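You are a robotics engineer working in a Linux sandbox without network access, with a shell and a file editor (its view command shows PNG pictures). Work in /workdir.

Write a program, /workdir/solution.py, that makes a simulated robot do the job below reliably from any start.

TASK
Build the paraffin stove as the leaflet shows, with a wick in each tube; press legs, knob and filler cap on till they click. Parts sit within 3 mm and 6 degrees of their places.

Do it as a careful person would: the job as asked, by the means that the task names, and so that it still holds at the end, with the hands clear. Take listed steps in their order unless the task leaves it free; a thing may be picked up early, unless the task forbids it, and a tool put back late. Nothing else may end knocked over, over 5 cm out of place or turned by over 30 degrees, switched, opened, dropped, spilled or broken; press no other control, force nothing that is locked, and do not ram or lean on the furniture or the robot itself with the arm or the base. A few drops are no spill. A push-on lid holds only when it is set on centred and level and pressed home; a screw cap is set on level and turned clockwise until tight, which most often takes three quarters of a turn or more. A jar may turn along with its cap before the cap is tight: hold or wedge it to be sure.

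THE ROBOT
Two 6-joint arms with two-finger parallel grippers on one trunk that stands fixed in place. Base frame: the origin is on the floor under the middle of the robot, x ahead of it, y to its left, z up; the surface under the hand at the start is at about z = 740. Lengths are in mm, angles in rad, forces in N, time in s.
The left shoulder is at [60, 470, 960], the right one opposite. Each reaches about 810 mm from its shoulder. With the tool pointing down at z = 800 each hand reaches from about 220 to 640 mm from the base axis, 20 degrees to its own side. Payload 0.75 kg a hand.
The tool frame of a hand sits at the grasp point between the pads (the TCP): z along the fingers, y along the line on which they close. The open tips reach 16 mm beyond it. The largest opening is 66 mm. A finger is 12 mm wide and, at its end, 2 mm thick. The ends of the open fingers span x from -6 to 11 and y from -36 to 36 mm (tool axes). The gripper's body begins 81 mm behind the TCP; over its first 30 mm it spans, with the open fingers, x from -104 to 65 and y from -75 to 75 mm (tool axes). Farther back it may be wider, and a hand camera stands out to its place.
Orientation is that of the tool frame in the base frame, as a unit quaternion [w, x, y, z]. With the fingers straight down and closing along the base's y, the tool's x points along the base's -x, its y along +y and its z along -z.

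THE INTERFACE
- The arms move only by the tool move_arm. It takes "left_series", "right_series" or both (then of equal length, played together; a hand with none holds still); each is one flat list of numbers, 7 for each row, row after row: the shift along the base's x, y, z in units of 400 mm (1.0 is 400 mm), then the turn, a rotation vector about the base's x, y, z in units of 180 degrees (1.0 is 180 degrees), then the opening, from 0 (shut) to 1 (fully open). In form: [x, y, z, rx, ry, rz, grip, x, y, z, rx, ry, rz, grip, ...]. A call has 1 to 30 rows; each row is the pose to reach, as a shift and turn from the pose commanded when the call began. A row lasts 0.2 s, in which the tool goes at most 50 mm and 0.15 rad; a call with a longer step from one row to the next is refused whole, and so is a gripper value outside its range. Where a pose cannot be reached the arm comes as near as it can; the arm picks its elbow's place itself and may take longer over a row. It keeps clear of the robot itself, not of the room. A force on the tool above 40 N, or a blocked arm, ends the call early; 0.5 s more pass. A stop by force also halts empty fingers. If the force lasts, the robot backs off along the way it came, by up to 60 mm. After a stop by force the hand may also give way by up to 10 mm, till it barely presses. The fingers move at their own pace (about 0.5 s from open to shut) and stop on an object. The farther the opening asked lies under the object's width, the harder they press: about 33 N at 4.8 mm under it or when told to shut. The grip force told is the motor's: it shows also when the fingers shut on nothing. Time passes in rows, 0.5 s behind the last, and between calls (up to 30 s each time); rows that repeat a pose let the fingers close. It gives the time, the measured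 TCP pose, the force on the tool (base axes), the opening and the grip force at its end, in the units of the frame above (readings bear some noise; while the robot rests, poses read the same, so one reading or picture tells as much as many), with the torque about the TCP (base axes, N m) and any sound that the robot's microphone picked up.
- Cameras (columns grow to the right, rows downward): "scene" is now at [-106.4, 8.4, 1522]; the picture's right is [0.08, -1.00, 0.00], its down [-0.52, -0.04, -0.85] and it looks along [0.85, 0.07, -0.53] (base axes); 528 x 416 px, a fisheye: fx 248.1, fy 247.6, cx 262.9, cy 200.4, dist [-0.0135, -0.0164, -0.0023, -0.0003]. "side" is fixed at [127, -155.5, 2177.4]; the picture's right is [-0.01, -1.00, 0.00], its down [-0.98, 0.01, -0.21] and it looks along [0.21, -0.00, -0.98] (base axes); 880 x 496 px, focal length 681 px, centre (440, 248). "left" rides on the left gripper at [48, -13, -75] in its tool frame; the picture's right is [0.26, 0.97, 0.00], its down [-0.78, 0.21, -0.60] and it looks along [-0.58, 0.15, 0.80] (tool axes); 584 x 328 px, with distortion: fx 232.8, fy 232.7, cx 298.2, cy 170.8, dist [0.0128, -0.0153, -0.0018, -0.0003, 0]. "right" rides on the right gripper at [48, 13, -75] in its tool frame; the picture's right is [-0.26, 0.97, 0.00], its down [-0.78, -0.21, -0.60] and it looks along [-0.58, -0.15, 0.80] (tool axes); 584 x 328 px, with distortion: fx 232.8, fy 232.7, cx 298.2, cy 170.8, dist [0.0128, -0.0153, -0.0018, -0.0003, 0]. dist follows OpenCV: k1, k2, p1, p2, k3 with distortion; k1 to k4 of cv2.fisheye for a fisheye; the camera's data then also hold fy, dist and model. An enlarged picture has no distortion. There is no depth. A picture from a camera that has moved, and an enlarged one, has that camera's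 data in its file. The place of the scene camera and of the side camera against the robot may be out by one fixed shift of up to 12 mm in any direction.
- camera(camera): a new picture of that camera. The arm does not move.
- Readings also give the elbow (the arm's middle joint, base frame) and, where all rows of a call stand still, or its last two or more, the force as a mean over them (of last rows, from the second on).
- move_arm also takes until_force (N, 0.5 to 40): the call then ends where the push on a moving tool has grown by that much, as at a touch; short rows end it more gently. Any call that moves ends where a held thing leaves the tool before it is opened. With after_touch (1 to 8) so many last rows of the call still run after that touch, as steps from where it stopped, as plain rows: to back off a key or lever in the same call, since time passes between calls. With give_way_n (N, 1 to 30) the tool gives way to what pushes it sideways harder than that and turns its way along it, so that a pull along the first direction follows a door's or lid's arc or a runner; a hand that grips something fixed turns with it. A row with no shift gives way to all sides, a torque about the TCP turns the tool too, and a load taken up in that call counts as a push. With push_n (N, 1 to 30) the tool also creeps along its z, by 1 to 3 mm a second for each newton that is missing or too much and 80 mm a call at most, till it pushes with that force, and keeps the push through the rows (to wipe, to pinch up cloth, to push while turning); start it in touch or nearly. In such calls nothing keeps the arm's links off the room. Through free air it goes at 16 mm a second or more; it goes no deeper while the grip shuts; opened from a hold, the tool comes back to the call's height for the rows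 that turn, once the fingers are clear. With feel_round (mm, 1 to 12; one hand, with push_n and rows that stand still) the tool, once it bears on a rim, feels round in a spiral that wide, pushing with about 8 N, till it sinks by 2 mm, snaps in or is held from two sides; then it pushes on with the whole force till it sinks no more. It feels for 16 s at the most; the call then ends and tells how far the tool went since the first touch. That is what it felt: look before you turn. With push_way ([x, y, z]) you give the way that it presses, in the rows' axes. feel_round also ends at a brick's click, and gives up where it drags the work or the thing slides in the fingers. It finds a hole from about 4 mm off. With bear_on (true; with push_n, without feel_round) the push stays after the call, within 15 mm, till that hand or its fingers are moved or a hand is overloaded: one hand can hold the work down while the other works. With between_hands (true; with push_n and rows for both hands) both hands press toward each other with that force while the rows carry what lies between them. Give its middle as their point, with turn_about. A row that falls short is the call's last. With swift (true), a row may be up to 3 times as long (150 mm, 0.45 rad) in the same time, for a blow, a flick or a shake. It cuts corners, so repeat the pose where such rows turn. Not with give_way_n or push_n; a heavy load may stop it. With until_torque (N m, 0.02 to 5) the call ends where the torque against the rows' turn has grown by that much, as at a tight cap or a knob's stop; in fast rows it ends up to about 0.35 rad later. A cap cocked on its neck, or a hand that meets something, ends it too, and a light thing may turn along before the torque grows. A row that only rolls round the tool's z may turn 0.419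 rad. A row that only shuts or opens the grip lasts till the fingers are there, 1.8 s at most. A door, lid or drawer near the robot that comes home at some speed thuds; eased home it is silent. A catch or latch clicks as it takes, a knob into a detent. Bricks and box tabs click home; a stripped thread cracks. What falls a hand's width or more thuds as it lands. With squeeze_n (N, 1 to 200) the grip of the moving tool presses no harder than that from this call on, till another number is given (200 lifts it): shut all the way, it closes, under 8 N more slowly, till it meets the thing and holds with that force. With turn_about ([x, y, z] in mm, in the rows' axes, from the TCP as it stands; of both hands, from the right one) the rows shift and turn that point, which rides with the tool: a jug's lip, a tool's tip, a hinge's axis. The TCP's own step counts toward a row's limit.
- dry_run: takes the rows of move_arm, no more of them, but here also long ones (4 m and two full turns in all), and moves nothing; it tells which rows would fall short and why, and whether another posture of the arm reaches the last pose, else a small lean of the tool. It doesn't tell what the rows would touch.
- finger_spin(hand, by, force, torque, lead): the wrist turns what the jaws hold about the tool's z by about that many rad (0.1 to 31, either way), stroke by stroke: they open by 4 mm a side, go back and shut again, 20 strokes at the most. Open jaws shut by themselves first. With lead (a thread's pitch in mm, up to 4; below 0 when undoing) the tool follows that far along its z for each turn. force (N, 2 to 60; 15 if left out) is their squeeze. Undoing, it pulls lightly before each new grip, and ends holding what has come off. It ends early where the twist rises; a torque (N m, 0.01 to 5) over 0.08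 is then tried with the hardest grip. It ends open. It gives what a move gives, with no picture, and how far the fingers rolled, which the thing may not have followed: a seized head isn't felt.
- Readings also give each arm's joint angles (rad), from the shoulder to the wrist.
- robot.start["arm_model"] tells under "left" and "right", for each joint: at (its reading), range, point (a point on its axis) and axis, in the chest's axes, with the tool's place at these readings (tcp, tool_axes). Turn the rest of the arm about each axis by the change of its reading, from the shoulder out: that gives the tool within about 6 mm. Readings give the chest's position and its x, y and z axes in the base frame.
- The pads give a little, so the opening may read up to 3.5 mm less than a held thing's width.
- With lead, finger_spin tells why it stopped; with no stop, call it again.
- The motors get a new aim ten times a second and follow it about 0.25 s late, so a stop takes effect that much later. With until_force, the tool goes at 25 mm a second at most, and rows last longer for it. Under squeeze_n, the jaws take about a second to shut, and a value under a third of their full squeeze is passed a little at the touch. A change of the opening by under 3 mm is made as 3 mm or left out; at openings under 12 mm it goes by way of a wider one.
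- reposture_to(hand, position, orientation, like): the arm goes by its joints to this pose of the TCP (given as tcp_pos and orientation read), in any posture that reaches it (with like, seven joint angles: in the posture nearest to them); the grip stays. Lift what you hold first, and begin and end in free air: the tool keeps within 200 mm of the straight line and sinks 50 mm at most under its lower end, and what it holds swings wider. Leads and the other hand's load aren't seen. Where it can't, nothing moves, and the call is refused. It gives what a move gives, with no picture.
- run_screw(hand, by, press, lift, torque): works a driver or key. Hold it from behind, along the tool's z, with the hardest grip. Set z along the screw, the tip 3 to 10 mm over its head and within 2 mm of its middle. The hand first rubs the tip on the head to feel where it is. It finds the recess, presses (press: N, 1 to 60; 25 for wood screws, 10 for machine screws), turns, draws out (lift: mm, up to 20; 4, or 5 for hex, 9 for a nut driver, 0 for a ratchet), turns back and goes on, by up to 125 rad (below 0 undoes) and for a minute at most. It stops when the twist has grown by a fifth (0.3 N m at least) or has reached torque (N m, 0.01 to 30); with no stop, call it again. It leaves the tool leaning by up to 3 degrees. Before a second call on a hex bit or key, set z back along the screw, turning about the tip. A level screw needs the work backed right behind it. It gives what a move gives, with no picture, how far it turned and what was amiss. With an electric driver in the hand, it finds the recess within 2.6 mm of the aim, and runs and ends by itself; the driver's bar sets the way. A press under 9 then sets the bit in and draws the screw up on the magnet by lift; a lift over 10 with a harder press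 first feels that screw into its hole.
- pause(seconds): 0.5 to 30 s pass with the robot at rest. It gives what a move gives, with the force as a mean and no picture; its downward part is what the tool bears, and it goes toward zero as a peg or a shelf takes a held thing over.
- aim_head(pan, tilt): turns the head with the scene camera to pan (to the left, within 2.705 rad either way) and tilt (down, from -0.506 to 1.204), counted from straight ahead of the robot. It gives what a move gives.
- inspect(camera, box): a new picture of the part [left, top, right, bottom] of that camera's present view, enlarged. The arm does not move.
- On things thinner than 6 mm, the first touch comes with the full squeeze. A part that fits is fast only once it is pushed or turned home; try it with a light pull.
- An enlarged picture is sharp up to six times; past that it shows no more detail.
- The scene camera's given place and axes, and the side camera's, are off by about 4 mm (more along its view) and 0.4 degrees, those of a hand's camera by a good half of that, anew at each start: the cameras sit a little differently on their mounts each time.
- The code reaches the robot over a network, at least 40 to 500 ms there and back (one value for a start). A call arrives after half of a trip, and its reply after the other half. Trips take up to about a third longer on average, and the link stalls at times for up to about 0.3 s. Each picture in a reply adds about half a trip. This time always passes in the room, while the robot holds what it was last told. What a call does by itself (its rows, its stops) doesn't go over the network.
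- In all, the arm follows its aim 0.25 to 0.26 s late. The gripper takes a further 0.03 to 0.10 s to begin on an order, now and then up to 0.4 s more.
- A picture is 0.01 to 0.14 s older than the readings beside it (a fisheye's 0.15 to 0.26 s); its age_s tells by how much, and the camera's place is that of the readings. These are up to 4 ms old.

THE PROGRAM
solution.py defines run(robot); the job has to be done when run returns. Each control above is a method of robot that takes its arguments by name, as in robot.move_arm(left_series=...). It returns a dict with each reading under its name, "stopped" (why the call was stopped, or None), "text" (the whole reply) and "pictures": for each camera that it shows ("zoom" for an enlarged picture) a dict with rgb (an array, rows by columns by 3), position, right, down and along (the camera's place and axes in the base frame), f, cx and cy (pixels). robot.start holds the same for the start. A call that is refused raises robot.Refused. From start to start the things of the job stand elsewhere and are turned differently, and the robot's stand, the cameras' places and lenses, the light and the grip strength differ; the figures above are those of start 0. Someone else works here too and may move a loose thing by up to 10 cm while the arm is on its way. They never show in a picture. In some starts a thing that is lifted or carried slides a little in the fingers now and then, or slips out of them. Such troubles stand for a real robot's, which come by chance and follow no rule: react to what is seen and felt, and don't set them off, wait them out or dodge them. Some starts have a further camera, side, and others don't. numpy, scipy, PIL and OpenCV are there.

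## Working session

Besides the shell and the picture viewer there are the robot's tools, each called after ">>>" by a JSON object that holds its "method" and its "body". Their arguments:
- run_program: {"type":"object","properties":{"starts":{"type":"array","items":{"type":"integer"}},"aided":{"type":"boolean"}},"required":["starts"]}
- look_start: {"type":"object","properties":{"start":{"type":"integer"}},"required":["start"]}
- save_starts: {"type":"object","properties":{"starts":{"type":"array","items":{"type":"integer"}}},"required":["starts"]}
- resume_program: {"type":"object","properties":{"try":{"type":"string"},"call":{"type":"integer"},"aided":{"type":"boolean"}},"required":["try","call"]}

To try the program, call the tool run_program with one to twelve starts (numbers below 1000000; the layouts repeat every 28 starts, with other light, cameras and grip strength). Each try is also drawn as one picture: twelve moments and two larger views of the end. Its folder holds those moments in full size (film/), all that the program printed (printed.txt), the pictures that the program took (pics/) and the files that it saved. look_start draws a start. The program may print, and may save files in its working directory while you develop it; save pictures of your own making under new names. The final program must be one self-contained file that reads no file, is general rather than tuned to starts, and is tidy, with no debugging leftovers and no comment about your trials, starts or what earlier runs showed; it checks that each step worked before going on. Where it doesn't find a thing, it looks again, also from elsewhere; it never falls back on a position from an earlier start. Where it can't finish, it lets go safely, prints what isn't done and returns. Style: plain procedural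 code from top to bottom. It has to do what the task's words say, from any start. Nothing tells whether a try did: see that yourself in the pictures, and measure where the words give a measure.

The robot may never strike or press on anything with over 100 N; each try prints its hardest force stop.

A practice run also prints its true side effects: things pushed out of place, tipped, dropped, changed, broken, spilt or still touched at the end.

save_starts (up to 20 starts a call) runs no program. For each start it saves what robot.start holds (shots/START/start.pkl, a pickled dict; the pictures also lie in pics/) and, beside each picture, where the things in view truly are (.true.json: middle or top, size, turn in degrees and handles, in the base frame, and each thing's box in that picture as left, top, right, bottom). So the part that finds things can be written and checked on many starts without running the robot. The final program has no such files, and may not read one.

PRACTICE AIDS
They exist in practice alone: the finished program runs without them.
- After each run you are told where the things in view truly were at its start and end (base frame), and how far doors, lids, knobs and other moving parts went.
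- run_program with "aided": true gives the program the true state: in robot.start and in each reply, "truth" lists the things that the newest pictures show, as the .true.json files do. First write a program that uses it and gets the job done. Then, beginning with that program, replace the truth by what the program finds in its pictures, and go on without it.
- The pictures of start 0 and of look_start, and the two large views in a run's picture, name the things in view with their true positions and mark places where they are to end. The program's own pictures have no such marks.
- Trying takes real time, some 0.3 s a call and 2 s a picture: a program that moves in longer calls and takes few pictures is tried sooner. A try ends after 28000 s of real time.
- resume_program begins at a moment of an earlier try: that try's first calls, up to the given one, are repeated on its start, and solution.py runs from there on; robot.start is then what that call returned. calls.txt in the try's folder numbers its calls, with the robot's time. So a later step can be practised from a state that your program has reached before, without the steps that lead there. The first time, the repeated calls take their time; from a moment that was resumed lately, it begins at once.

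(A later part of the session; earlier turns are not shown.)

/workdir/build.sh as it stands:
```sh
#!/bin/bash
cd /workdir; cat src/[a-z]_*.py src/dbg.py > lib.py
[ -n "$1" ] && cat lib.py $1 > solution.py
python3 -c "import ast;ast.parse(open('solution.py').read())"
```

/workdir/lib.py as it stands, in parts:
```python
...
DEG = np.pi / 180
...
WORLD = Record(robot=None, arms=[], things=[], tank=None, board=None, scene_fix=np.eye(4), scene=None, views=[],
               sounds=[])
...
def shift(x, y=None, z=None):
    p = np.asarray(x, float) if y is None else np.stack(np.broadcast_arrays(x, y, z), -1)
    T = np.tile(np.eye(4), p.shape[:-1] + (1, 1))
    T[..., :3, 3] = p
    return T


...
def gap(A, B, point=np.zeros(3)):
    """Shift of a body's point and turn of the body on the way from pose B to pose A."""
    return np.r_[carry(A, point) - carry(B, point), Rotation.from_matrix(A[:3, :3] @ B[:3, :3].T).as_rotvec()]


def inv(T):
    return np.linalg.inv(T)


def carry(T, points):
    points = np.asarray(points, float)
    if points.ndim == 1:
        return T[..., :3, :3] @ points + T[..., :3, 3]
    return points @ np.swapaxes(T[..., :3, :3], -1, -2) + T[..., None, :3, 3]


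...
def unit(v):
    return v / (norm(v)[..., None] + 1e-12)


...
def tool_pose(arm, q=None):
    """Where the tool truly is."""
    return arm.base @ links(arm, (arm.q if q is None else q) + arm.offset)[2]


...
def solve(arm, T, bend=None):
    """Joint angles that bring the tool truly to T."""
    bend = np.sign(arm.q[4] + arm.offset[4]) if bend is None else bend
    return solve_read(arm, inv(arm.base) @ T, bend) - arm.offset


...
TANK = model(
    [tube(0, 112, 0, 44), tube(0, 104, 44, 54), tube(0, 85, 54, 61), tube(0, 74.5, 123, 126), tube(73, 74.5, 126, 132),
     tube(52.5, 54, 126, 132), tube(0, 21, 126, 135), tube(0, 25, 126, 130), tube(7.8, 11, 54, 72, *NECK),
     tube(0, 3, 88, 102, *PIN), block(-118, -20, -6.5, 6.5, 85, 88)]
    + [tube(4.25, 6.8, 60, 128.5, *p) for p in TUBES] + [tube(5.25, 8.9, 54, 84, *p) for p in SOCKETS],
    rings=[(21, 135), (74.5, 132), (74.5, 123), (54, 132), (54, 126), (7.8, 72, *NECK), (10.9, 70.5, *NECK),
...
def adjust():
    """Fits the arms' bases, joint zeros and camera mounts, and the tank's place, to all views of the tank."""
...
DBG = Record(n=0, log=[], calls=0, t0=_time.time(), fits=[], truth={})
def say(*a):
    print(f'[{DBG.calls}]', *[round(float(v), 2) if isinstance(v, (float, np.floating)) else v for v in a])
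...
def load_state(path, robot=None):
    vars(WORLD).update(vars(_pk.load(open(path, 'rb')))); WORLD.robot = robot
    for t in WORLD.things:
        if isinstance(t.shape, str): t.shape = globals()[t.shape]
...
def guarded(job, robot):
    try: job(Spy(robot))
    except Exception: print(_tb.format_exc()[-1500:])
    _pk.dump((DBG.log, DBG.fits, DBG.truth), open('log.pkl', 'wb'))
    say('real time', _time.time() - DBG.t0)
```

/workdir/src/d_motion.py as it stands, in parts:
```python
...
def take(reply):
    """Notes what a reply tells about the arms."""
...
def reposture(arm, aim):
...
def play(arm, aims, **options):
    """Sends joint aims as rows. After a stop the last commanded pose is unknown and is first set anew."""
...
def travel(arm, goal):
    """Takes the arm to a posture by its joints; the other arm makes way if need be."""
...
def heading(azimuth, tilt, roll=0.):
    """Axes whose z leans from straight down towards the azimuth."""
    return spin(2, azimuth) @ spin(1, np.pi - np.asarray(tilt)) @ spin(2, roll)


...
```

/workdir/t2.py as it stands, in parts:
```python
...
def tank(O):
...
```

```bash
cd /workdir; head -90 runs/010_start11/printed.txt | cut -c1-200
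```

```text
[0]   fit1 OPEN_FINGERS [0] sc 0.81 n 118 [ 2.46  0.57 -2.68] [ 0.06 -0.02 -0.12]
[0]   fit2 OPEN_FINGERS [0] sc 0.82 n 124 [-0.82 -2.4   1.62] [-0.01 -0.02 -0.05]
[8]   fit3 TANK [8] sc 0.48 n 559 [ 6.7  -1.25 -7.8 ] [0.06 0.3  4.62]
[8]   fit4 TANK [8] sc 0.64 n 538 [  8.95  -1.95 -10.28] [-0.13  0.14 13.42]
[8]   fit5 TANK [8] sc 0.70 n 540 [ 5.21 -1.24 -5.83] [-0.18  0.    0.46]
[8]   fit6 TANK [8] sc 0.49 n 529 [ 5.46 -1.31 -6.09] [-0.12  0.15  3.06]
[8]   fit7 TANK [8] sc 0.49 n 527 [ 6.6  -1.04 -7.57] [-0.01  0.32 -0.82]
[8] tank [493.54 -17.57 746.17]
[11]   fit8 TANK [11] sc 0.72 n 295 [ 1.96 -9.05 17.03] [-2.9  -0.37  1.73]
[15]   fit9 TANK [15] sc 0.69 n 304 [-11.32   0.63   6.1 ] [-0.57 -0.7  -0.15]
[20]   fit10 TANK [20] sc 0.70 n 306 [-0.67  3.73  1.37] [0.7  0.65 0.3 ]
[27]   fit11 TANK [27] sc 0.74 n 411 [ 0.66 -1.91  6.88] [-1.4  -0.04 -0.16]
[34]   fit12 TANK [34] sc 0.73 n 457 [-0.44  1.4   1.19] [-0.17  0.08  0.08]
[38]   fit13 TANK [38] sc 0.74 n 481 [-0.13  0.21  0.68] [-0.11 -0.19  0.1 ]
[44]   fit14 TANK [44] sc 0.75 n 423 [0.48 0.03 2.23] [-0.5  -0.17  0.01]
[49] STOPPED reposture_to stopped (left hand): the force on the tool passed its limit at 40 N (the readings are from after the stop); the commanded pose is now the measured one
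[52]   fit15 TANK [52] sc 0.76 n 473 [0.08 0.43 0.42] [-0.03 -0.2   0.09]
[58]   fit16 TANK [58] sc 0.75 n 443 [0.42 0.33 0.41] [ 0.02 -0.23  0.07]
[60] left off [ 0.14  1.48 -0.19  2.74  2.54 -0.61] base [ 1.01 -0.56 -0.75 -0.81 -0.81  0.03] mount [ 0.11  0.35 -0.7 ]
[63]   fit17 TANK [63] sc 0.63 n 314 [ 2.81 -6.    1.23] [-0.92 -1.27 -2.19]
[69]   fit18 TANK [69] sc 0.62 n 305 [ -2.98  -4.13 -13.02] [-0.7   2.27  0.96]
[76]   fit19 TANK [76] sc 0.62 n 333 [-6.38 -0.47 -4.38] [-0.36 -0.21 -0.09]
[82]   fit20 TANK [82] sc 0.68 n 507 [0.17 3.53 3.79] [ 0.54 -0.81  0.37]
[87]   fit21 TANK [87] sc 0.71 n 448 [0.37 0.73 1.41] [-0.1  -0.36 -0.02]
[93]   fit22 TANK [93] sc 0.60 n 450 [2.07 1.07 2.83] [ 1.28 -0.17 -0.41]
[99]   fit23 TANK [99] sc 0.67 n 514 [-0.15 -0.74  0.18] [-0.07 -0.06  0.08]
[104]   fit24 TANK [104] sc 0.72 n 430 [-0.38 -0.3   0.5 ] [-0.08 -0.18 -0.08]
[110]   fit25 TANK [110] sc 0.65 n 479 [-0.17  0.15 -0.31] [0.05 0.   0.12]
[112] right off [ 0.08  0.24 -0.22  1.08  1.79 -0.65] base [ 1.79 -1.77  0.73  0.38  0.05  0.02] mount [-0.08 -0.13  0.28]
[112] misfit [9.16 6.01 4.26 1.85 1.4  1.21 4.51 1.63 1.78 5.11 7.96 7.7  2.14 2.96 4.61 1.46 2.42 0.92] [476.57 -16.36 752.3 ]
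[112] state cal
[117] [0. 0. 0.] [0.79 0.66 4.05] [-1.04 -0.54  5.18] [0.48 0.41 5.32] later [ 0.66  0.48  4.08 -0.27 -0.25  0.08]
[121] [  0   0 -30] [ 0.87 -1.01 -0.09] [ 0.17 -0.39 -0.32] [-0.55 -0.94 -0.23] later [-0.19 -0.93 -0.37 -0.01 -0.08  0.17]
[124] [  0   0 -10] [-0.29 -0.11 -1.  ] [ 0.19  0.41 -0.12] later [-0.21  0.51 -0.8   0.13  0.06  0.53]
[128] [-1.2  0.5  0.7] [0.01 0.89 1.42] [0.96 1.28 1.39] [-0.26  1.07 -0.73] later [ 0.49  1.59 -1.16  0.27  0.09  0.24]
[132] [ 0.   0.7 -0.2] [0.31 0.33 1.46] [-1.06 -2.85 -1.19] [-0.39  0.46  1.1 ] later [-0.67  0.41  0.41 -0.01 -0.18  0.19]
[136] [ 0  0 40] [1.35 0.01 0.1 ] [ 0.77  1.46 -1.71] [-0.62  0.22 -1.61] later [-0.7   0.22 -2.09  0.15  0.24 -0.09]
[140] [0. 0. 0.] [-0.5  -1.05  1.79] [1.44 0.45 1.24] [-0.82 -0.74 -1.32] later [-0.46  0.16 -2.35 -0.05  0.3  -0.18]
[144] [  0   0 -30] [-0.8  -0.49 -1.39] [ 1.3  -0.01  1.92] [0.12 0.75 0.1 ] later [ 0.19  0.76 -0.16  0.1   0.21  0.21]
[148] [  0   0 -10] [0.38 1.   0.  ] [ 0.39 -0.04 -0.45] [-0.84 -0.5  -0.64] later [-0.52  0.15 -1.33  0.19  0.25  0.26]
[152] [-0.1 -0.5 -0. ] [-0.31  0.68 -2.02] [-0.05  0.36 -1.27] [ 1.37 -0.21  2.05] later [ 1.39  0.08  1.46 -0.18  0.05  0.27]
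[156] [-1.8 -0.7  1.2] [0.81 0.16 1.05] [ 0.01 -0.74  0.66] [-0.67 -0.47 -0.8 ] later [-0.61 -0.   -1.74  0.19  0.01 -0.16]
[160] [ 0  0 40] [0.02 0.05 0.65] [ 0.28  0.57 -1.54] [1.48 1.22 0.03] later [ 1.31  0.98 -0.73  0.15 -0.06  0.44]
[160] [  0.34   0.     3.63   0.    -2.52 -24.46   5.86  17.41  -2.26  -5.33   4.83   4.58  -2.82   0.72  -8.84   1.86  -1.36  -2.07   5.8   -1.31   5.07   0.   -12.3    0.  ]
[166] [0. 0. 0.] [ 1.1  -1.13  2.9 ] [-1.13  0.4   1.43] [ 0.79 -0.48  1.7 ] later [ 1.01 -0.5   1.69  0.01 -0.41  0.04]
[170] [  0   0 -30] [0.83 1.9  2.98] [-0.4  -0.84  1.46] [-0.35 -0.04  1.91] later [-0.01  0.27  2.13  0.07 -0.17 -0.02]
[174] [  0   0 -10] [ 0.62  0.81 -0.34] [-0.75  0.9   2.03] [ 0.26  0.04 -0.33] later [-0.11 -0.12 -1.04  0.03  0.09 -0.12]
[178] [ 3.1 -2.7  1. ] [-0.04 -0.87 -0.41] [-0.55  0.86  0.36] [-0.21 -0.24 -0.88] later [-0.43 -0.28 -1.3   0.01  0.19 -0.14]
[182] [-1.   0.3 -0.9] [ 1.74 -0.27  1.55] [ 0.07 -0.77 -1.34] [ 0.24 -0.25  0.13] later [-0.08 -0.34 -0.64 -0.09  0.17 -0.05]
[186] [ 0  0 40] [-0.02  1.47 -0.07] [-0.84 -0.82  0.32] [-1.45 -0.42  0.25] later [-1.28 -0.68 -0.68 -0.07  0.09  0.19]
[190] [0. 0. 0.] [-0.91 -0.65  0.22] [0.67 0.09 0.38] [ 0.42 -0.17 -0.1 ] later [-0.3  -0.23 -0.81 -0.1   0.1  -0.08]
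[194] [  0   0 -30] [-0.58 -0.12 -0.18] [-0.56  0.42 -0.  ] [-0.91  0.32 -0.62] later [-0.53  0.07 -0.92  0.    0.21  0.08]
[198] [  0   0 -10] [1.36 0.81 1.14] [ 0.82 -0.02  0.21] [-0.85 -1.06 -3.08] later [-0.64 -0.54 -2.34 -0.43  0.4   0.02]
[202] [-2.8 -3.  -0. ] [ 0.43 -0.27 -0.69] [ 0.4  -0.04  0.49] [-0.64  0.49 -0.08] later [-0.65  0.39 -0.61 -0.16  0.21  0.16]
[206] [-2.4 -2.6 -0.9] [0.56 0.55 0.3 ] [0.45 0.52 0.18] [-0.18 -0.24  0.25] later [-0.36 -0.32 -0.24  0.03 -0.01 -0.03]
[210] [ 0  0 40] [ 0.78  0.08 -2.35] [-0.95  0.45  0.14] [ 0.24 -0.35  0.17] later [ 0.   -0.57 -0.46 -0.21 -0.15  0.04]
[210] [ -0.59   0.     3.99   0.    -1.99 -21.59   2.58  16.93  -3.57  -5.75   4.84   4.95  -2.29   1.65   5.4    2.08  -2.88  -2.81   4.58   0.27   2.65   0.     9.87   0.  ]
[211] /workdir/runs/010_start11 True
[211] real time 286.23
```

```bash
cd /workdir; cat > t5.py <<'E'
from lib import *
import pickle
load_state('runs/010_start11/cal.state')
for k in range(3): print(adjust())
for v in WORLD.views:
    cam=tool_pose(v.arm,v.q)@v.arm.mount; g=gap(cam@v.tank,WORLD.tank.pose,TANK.middle); d=unit(carry(WORLD.tank.pose,TANK.middle)-cam[:3,3])
    print(v.arm.side,v.q,'res',g[:3],'along',round(g[:3]@d,2),g[3:]/DEG, np.sqrt(np.diag(inv(v.weight.T@v.weight)))*[1,1,1,57,57,57])
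C=pickle.load(open('runs/010_start11/ctl.pkl','rb'))
np.set_printoptions(precision=1)
for side,q0,qt,q1,dr in C[:36]: print(side,'want',(qt-q0)*1e3,'got',(q1-q0)*1e3)
E
python3 t5.py
```

```text
[9.16 6.01 4.26 1.85 1.4  1.21 4.51 1.63 1.78 5.11 7.96 7.7  2.14 2.96 4.61 1.46 2.42 0.92]
[9.16 6.01 4.26 1.85 1.4  1.21 4.51 1.63 1.78 5.11 7.96 7.7  2.14 2.96 4.61 1.46 2.42 0.92]
[9.16 6.01 4.26 1.85 1.4  1.21 4.51 1.63 1.78 5.11 7.96 7.7  2.14 2.96 4.61 1.46 2.42 0.92]
left [-0.7   0.2   1.78 -0.7   0.62 -0.19] res [ 2.22 -3.31 -4.25] along 5.78 [-0.21  0.39 -0.55] [0.49 0.52 0.4  0.21 0.2  0.26]
left [-0.23  0.79  1.28  1.67 -1.47  2.19] res [ 0.23 -2.3  -1.22] along 2.43 [-0.3 -0.8  0.2] [0.36 0.57 0.37 0.17 0.16 0.34]
left [-0.35  0.44  1.61  1.96 -1.24 -2.9 ] res [-0.41 -0.11 -0.79] along 0.5 [ 0.37  0.5  -0.08] [0.34 0.53 0.37 0.17 0.17 0.23]
left [-1.38  0.9   1.16 -1.8  -1.48 -1.83] res [-0.3   0.12 -0.32] along -0.01 [0.04 0.12 0.12] [0.29 0.27 0.24 0.11 0.11 0.21]
left [-1.43  1.03  0.91  1.35  1.55  1.47] res [0.03 0.12 0.02] along 0.04 [ 0.01  0.1  -0.09] [0.3  0.28 0.25 0.11 0.1  0.16]
left [-1.22  0.23  2.1   1.93  0.53  2.25] res [0.1  0.02 0.23] along -0.06 [ 0.01 -0.1   0.03] [0.29 0.29 0.27 0.11 0.11 0.11]
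left [-0.63  0.37  2.26  0.4  -0.98  2.77] res [-0.12 -0.12  0.91] along -0.48 [-0.36  0.13 -0.06] [0.29 0.32 0.26 0.11 0.11 0.17]
left [-1.05  0.22  2.2  -0.45 -0.79 -1.83] res [-0.06  0.17  0.24] along -0.26 [-0.02 -0.11  0.03] [0.28 0.29 0.26 0.11 0.11 0.12]
left [-1.19  0.34  1.76  1.13  0.52 -2.81] res [0.27 0.2  0.23] along 0.05 [ 0.01 -0.15  0.05] [0.3  0.28 0.25 0.11 0.11 0.12]
right [0.73 0.08 1.83 0.38 0.67 0.15] res [ 0.03 -1.42 -0.82] along -0.05 [-0.88  0.44 -0.49] [0.5  0.48 0.43 0.23 0.21 0.25]
right [ 1.43  0.99  0.73 -1.26  1.61 -2.09] res [ 1.05 -1.2  -3.21] along 3.31 [0.35 0.66 0.23] [0.58 0.44 0.45 0.21 0.2  0.25]
right [ 0.34  0.46  1.63 -1.9  -1.16 -2.66] res [-0.57  0.49 -2.36] along 2.1 [-0.72  0.01 -0.33] [0.33 0.43 0.35 0.17 0.19 0.23]
right [ 1.13  0.04  2.21 -1.93  0.37 -2.16] res [0.19 0.51 0.13] along 0.15 [ 0.12 -0.12  0.14] [0.3  0.3  0.27 0.11 0.11 0.12]
right [ 1.26  0.63  0.99 -0.71  1.27  2.85] res [-0.05 -0.01  0.58] along -0.48 [-0.16 -0.15 -0.14] [0.34 0.31 0.28 0.14 0.14 0.14]
right [0.21 0.93 1.09 1.36 1.56 1.12] res [0.56 0.75 0.75] along -0.07 [ 0.38  0.06 -0.14] [0.29 0.34 0.27 0.11 0.11 0.17]
right [ 0.66  0.54  1.02  0.14  1.26 -1.88] res [ 0.06 -0.31  0.11] along -0.26 [-0.02 -0.02  0.06] [0.28 0.27 0.24 0.11 0.12 0.11]
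right [ 1.24  0.52  1.51 -1.11  0.91 -2.7 ] res [-0.29 -0.28  0.34] along -0.39 [-0.08 -0.09 -0.08] [0.28 0.26 0.24 0.12 0.12 0.14]
right [ 1.36  0.43  1.98 -1.67  1.11 -0.21] res [-0.06  0.09 -0.16] along 0.09 [ 0.02 -0.01  0.08] [0.3  0.28 0.26 0.1  0.1  0.16]
left want [ 0.4  2.7 -9.5 -4.2  2.8  3.1] got [ -0.4   8.5 -11.1 -14.2   8.8  13.7]
left want [  0.8  -5.9   1.6  10.   -6.  -10.6] got [  2.5  -0.3   7.6  14.4 -11.9 -17.6]
left want [-1.8 -5.6 -6.  -4.4  5.9  7. ] got [-2.4  0.  -0.9 -5.2  2.5  6.9]
left want [  0.9  18.5  63.5  65.1 -83.9 -70.2] got [ -0.8  14.8  68.2  76.3 -81.5 -81.8]
left want [  1.7   3.8  -4.7 -11.2  -2.4  11.6] got [-0.2  2.5 -3.4  5.6 -0.3 -5.4]
left want [  1.9   1.3  -1.3 -16.8  -2.1  17. ] got [  4.8  -0.4   0.2 -27.8  -2.9  31.3]
left want [ -2.9  12.   17.6  42.9 -26.5 -46.5] got [ -3.2  11.5  14.9  45.7 -22.5 -49.3]
left want [ 0.2  0.5  2.7 -2.8 -4.   2.9] got [  3.1   0.5   2.  -33.4  -7.3  35.5]
left want [ -4.6  -3.8   5.   30.3   6.  -36. ] got [-2.6  0.   1.9  2.9  4.9 -5.1]
left want [ -2.   -3.8   3.1  27.4   1.  -30.9] got [ -2.8  -0.5   0.3   9.2   2.4 -10.7]
left want [  0.8  -3.3   2.8  18.2  -1.3 -20.1] got [ -0.4  -1.8   1.1  27.9  -5.6 -28.2]
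left want [ 2.  -2.5  6.1  5.9  2.  -5.4] got [  0.8   0.1   4.8   7.    5.  -12. ]
left want [ 1.2 -2.6  1.3 -1.1 -3.   6.6] got [ 4.1 -9.3  9.2 13.2 -5.  -6.9]
left want [ -2.9   6.7  -7.9 -14.3   2.   13.4] got [ -0.9  10.1 -11.7 -35.1   3.4  34.7]
left want [ -2.2 -35.4 -82.4 -72.7 111.9  79.9] got [ -1.7 -37.5 -81.  -91.3 114.1  99.7]
left want [ -0.6   2.1  -1.4  18.6  -2.2 -19.8] got [-1.1  3.  -8.5  3.   2.  -1.7]
left want [  0.6  -0.9   7.2  15.5  -4.2 -18.2] got [  0.4  -0.9   3.9  21.2  -3.8 -22.9]
left want [ 0.1  0.4  3.7 -5.8 -0.2  4.6] got [ 0.4  0.9  7.5  3.6 -0.1 -2.5]
left want [-0.4 -0.5 -3.8 -9.3 -0.1  7.1] got [ -2.   -1.   -0.1 -13.8  -1.6  13.1]
left want [ 1.6  0.5 -3.7  4.5  1.6 -6. ] got [ 3.1  0.1 -8.6  2.3  9.  -3.6]
left want [  1.5  23.4  72.6  52.4 -90.7 -61.2] got [  1.5  22.7  69.2  61.2 -85.4 -71.7]
left want [ 0.   0.7  3.4 -8.8 -5.3 10.5] got [  0.   -0.1  10.  -19.7 -10.8  24.3]
left want [ -0.    0.8  -6.5  10.9   5.5 -13.8] got [ -0.5   1.6  -5.6  12.4  -0.2 -11.7]
left want [  0.4   9.1  18.9  27.3 -21.9 -32. ] got [  0.5  11.1  14.3   9.5 -19.2 -15.5]
left want [ -0.1  -2.    4.6  17.8  -2.7 -16.5] got [ -1.   -3.3   5.2  21.1  -1.8 -23. ]
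left want [ 0.9  1.3 -0.6 -3.3 -0.9  6.5] got [ 3.1  0.7 -1.6 -9.2 -1.1 13.8]
left want [ -2.7   2.6  -2.4   8.    7.  -12.5] got [ -4.3   2.4  -6.7  19.1   9.1 -22.8]
left want [  1.6   0.2   4.3 -11.1  -2.1  10.3] got [ 0.6 -0.5  2.8 -4.3 -2.1 -0.2]
left want [ 1.   0.7  1.4 -6.8 -0.  10.5] got [-0.4  0.2  7.7 -6.5 -2.6 12.5]
left want [ -2.5  -1.8  -5.4   5.9   7.  -11.1] got [ -4.5  -2.1  -0.2  19.7   1.9 -23.2]
left want [  2.    0.3  -5.2 -13.7   5.1  12.1] got [ 0.3 -0.2 -2.6  7.5  7.3 -6.5]
left want [  1.8   0.5  -2.7 -21.3  -2.2  18.6] got [  2.8  -0.2  -4.1 -20.9  -0.2  16. ]
left want [ -0.3 -31.1 -84.2 -94.5 110.8 105. ] got [ -1.2 -31.5 -79.6 -84.5 104.4  93.9]
left want [ 0.9  0.3 -4.5 -9.9  6.4 11.2] got [-0.9 -0.4 -6.9 -3.6  7.2  2.3]
left want [ 1.8  0.7  2.3 -6.3 -0.8  8.8] got [  1.2   0.1   3.8 -22.2  -5.   25.8]
right want [ 0.6 -2.9  0.3 -0.5 -5.8  1.5] got [ 2.4  1.3  0.5  6.8 -4.8 -7.2]
```

```bash
cd /workdir; cat > dev/e2.py <<'E'
def job(robot):
    load_state('/workdir/runs/010_start11/cal.state', robot); take(robot.start)
    arm = WORLD.arms[0]; np.set_printoptions(precision=1)
    T = shift(carry(WORLD.tank.pose, [-40, 0, 330])) @ heading(-0.8, 55 * DEG)
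    q0 = solve(arm, T, 1); travel(arm, q0); say(q0 * 1.0, arm.q)
    rec = []
    def rep(tag):
        r = DBG.last; rec.append((tag, arm.aim, arm.q, r))
        say(tag, 't', r['time_s'], 'aim', (arm.aim - q0) * 1e3, 'q', (arm.q - q0) * 1e3, 'd', (arm.aim - arm.q) * 1e3, 'F', r['left_wrist_force'], r['left_ft_torque'])
    for mode in ('repo', 'rows'):
        mv = (lambda a: reposture(arm, a)) if mode == 'repo' else (lambda a: play(arm, [a]))
        reposture(arm, q0 - 0.04); reposture(arm, q0); rep(mode)
        for k in range(1, 9): mv(q0 + 0.001 * k); rep('up')
        for s in (1, 2, 4, 8, 16): take(robot.pause(seconds=s)); rep(f'wait{s}')
        mv(q0 - 0.02); mv(q0 - 0.05); rep('down')
        for k in range(1, 6): mv(q0 - 0.05 - 0.002 * k); rep('down')
        for s in (1, 2, 4, 8, 16): take(robot.pause(seconds=s)); rep(f'wait{s}')
    _pk.dump(rec, open('rec.pkl', 'wb'))
def run(robot): guarded(job, robot)
E
./build.sh dev/e2.py; sed -n 108,116p runs/010_start11/calls.txt | cut -c1-150
```

```text
108 161.1 s reposture_to
109 162.2 s move_arm
110 162.5 s inspect
111 165.2 s reposture_to
112 167.2 s reposture_to
113 169.2 s reposture_to
114 170.6 s move_arm
115 172.0 s move_arm
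116 173.4 s move_arm
```

>>> {"method": "resume_program", "body": {"try": "010_start11", "call": 112}}

```text
start 11: the program ran to its end; ended at 342 s after 55 calls; force stops 1, the hardest at 40 N; side effects: none; picture: runs/011_start11/film.png
truly, at the start (base frame, mm): stove tank middle [480.0, -20.0, 819.0], turned -90.0 degrees; glass fibre wick middle [318.0, 315.0, 793.0], turned -90.0 degrees; glass fibre wick middle [318.0, 279.0, 793.0], turned -90.0 degrees; glass fibre wick middle [318.0, 243.0, 793.0], turned -90.0 degrees; glass fibre wick middle [318.0, 207.0, 793.0], turned -90.0 degrees; glass fibre wick middle [363.0, 315.0, 793.0], turned -90.0 degrees; glass fibre wick middle [363.0, 279.0, 793.0], turned -90.0 degrees; glass fibre wick middle [363.0, 243.0, 793.0], turned -90.0 degrees; glass fibre wick middle [363.0, 207.0, 793.0], turned -90.0 degrees; inner sleeve middle [413.0, -195.0, 794.0], turned -90.0 degrees; outer sleeve middle [323.0, -374.0, 797.0], turned -140.0 degrees; wind shield middle [582.0, -323.0, 798.0], turned -105.0 degrees; flame spreader middle [310.0, -219.0, 766.0], turned -168.0 degrees; pot stand middle [508.0, 235.0, 775.0], turned -90.0 degrees; stove leg middle [318.0, 155.0, 840.0], turned -90.0 degrees; stove leg middle [318.0, 115.0, 840.0], turned -90.0 degrees
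truly, at the end (base frame, mm): stove tank middle [480.0, -20.0, 819.0], turned -90.0 degrees; glass fibre wick middle [318.0, 315.0, 793.0], turned -90.0 degrees; glass fibre wick middle [318.0, 279.0, 793.0], turned -90.0 degrees; glass fibre wick middle [318.0, 243.0, 793.0], turned -90.0 degrees; glass fibre wick middle [316.0, 206.0, 794.0], turned -90.0 degrees; glass fibre wick middle [363.0, 315.0, 793.0], turned -90.0 degrees; glass fibre wick middle [363.0, 279.0, 793.0], turned -90.0 degrees; glass fibre wick middle [363.0, 243.0, 793.0], turned -90.0 degrees; glass fibre wick middle [363.0, 207.0, 793.0], turned -90.0 degrees; inner sleeve middle [413.0, -195.0, 794.0], turned -90.0 degrees; outer sleeve middle [323.0, -374.0, 797.0], turned -140.0 degrees; wind shield middle [582.0, -323.0, 798.0], turned -105.0 degrees; flame spreader middle [310.0, -219.0, 766.0], turned -168.0 degrees; pot stand middle [508.0, 235.0, 775.0], turned -90.0 degrees; stove leg middle [318.0, 156.0, 840.0], turned -89.0 degrees; stove leg middle [318.0, 115.0, 840.0], turned -90.0 degrees
. 8.] q [ 7.  12.9 14.7  5.1  8.2  7.1] d [ 1.  -4.9 -6.7  2.9 -0.2  0.9] F [-0.2, -0.6, 4.3] [0.12, 0.11, 0.03]
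[41] wait4 t 274.5 aim [8. 8. 8. 8. 8. 8.] q [ 7.6 13.7 17.1  5.2  6.8  7.2] d [ 0.4 -5.7 -9.1  2.8  1.2  0.8] F [0.0, 1.0, 2.9] [0.1, 0.06, 0.02]
[42] wait8 t 283.3 aim [8. 8. 8. 8. 8. 8.] q [ 8.2 16.  18.4  5.3  6.7  7.1] d [ -0.2  -8.  -10.4   2.7   1.3   0.9] F [-2.8, 1.0, 1.3] [0.08, 0.03, -0.01]
[43] wait16 t 300.0 aim [8. 8. 8. 8. 8. 8.] q [ 8.4 19.2 18.4  5.2  6.7  7.2] d [ -0.4 -11.2 -10.4   2.8   1.3   0.8] F [-1.2, 1.4, 0.2] [-0.01, 0.05, 0.04]
[45] down t 302.0 aim [-50. -50. -50. -50. -50. -50.] q [-48.7  -5.5 -30.  -44.3 -38.7 -54.2] d [ -1.3 -44.5 -20.   -5.7 -11.3   4.2] F [1.8, -1.4, -5.0] [0.32, 0.26, 0.06]
[46] down t 303.0 aim [-52. -52. -52. -52. -52. -52.] q [-50.   -6.4 -33.9 -58.  -49.5 -46.7] d [ -2.  -45.6 -18.1   6.   -2.5  -5.3] F [-0.3, -0.1, -6.9] [0.14, 0.03, 0.01]
[47] down t 304.0 aim [-54. -54. -54. -54. -54. -54.] q [-51.2  -6.6 -36.4 -56.  -49.4 -53.9] d [ -2.8 -47.4 -17.6   2.   -4.6  -0.1] F [3.6, -1.2, -5.0] [0.1, 0.13, 0.02]
[48] down t 305.0 aim [-56. -56. -56. -56. -56. -56.] q [-53.1  -9.  -40.4 -69.8 -49.1 -43.8] d [ -2.9 -47.  -15.6  13.8  -6.9 -12.2] F [1.9, -3.4, -5.7] [0.09, 0.03, 0.02]
[49] down t 306.0 aim [-58. -58. -58. -58. -58. -58.] q [-54.6 -12.2 -42.2 -59.  -52.  -53. ] d [ -3.4 -45.8 -15.8   1.   -6.   -5. ] F [4.8, -5.7, -1.7] [0.3, 0.26, 0.06]
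[50] down t 307.1 aim [-60. -60. -60. -60. -60. -60.] q [-58.3 -13.  -46.1 -60.8 -52.8 -57.7] d [ -1.7 -47.  -13.9   0.8  -7.2  -2.3] F [1.9, -4.2, -4.0] [0.3, 0.14, 0.07]
[51] wait1 t 308.8 aim [-60. -60. -60. -60. -60. -60.] q [-58.3 -14.  -47.2 -69.9 -54.  -51. ] d [ -1.7 -46.  -12.8   9.9  -6.   -9. ] F [0.7, -1.2, -4.9] [0.22, 0.04, 0.09]
[52] wait2 t 311.6 aim [-60. -60. -60. -60. -60. -60.] q [-57.9 -15.7 -49.8 -69.9 -54.3 -50.9] d [ -2.1 -44.3 -10.2   9.9  -5.7  -9.1] F [2.4, -2.9, -3.1] [0.2, 0.11, 0.04]
[53] wait4 t 316.4 aim [-60. -60. -60. -60. -60. -60.] q [-58.  -17.8 -52.6 -69.8 -54.6 -50.8] d [ -2.  -42.2  -7.4   9.8  -5.4  -9.2] F [2.3, -5.1, -2.2] [0.15, 0.04, 0.02]
[54] wait8 t 325.1 aim [-60. -60. -60. -60. -60. -60.] q [-58.2 -21.5 -54.4 -69.8 -56.2 -50.8] d [ -1.8 -38.5  -5.6   9.8  -3.8  -9.2] F [3.0, -4.2, -0.7] [0.07, 0.02, 0.02]
[55] wait16 t 341.9 aim [-60. -60. -60. -60. -60. -60.] q [-58.  -26.9 -56.2 -70.2 -56.2 -51. ] d [ -2.  -33.1  -3.8  10.2  -3.8  -9. ] F [1.9, -4.1, 0.1] [0.06, -0.03, 0.01]
[55] real time 227.2
```

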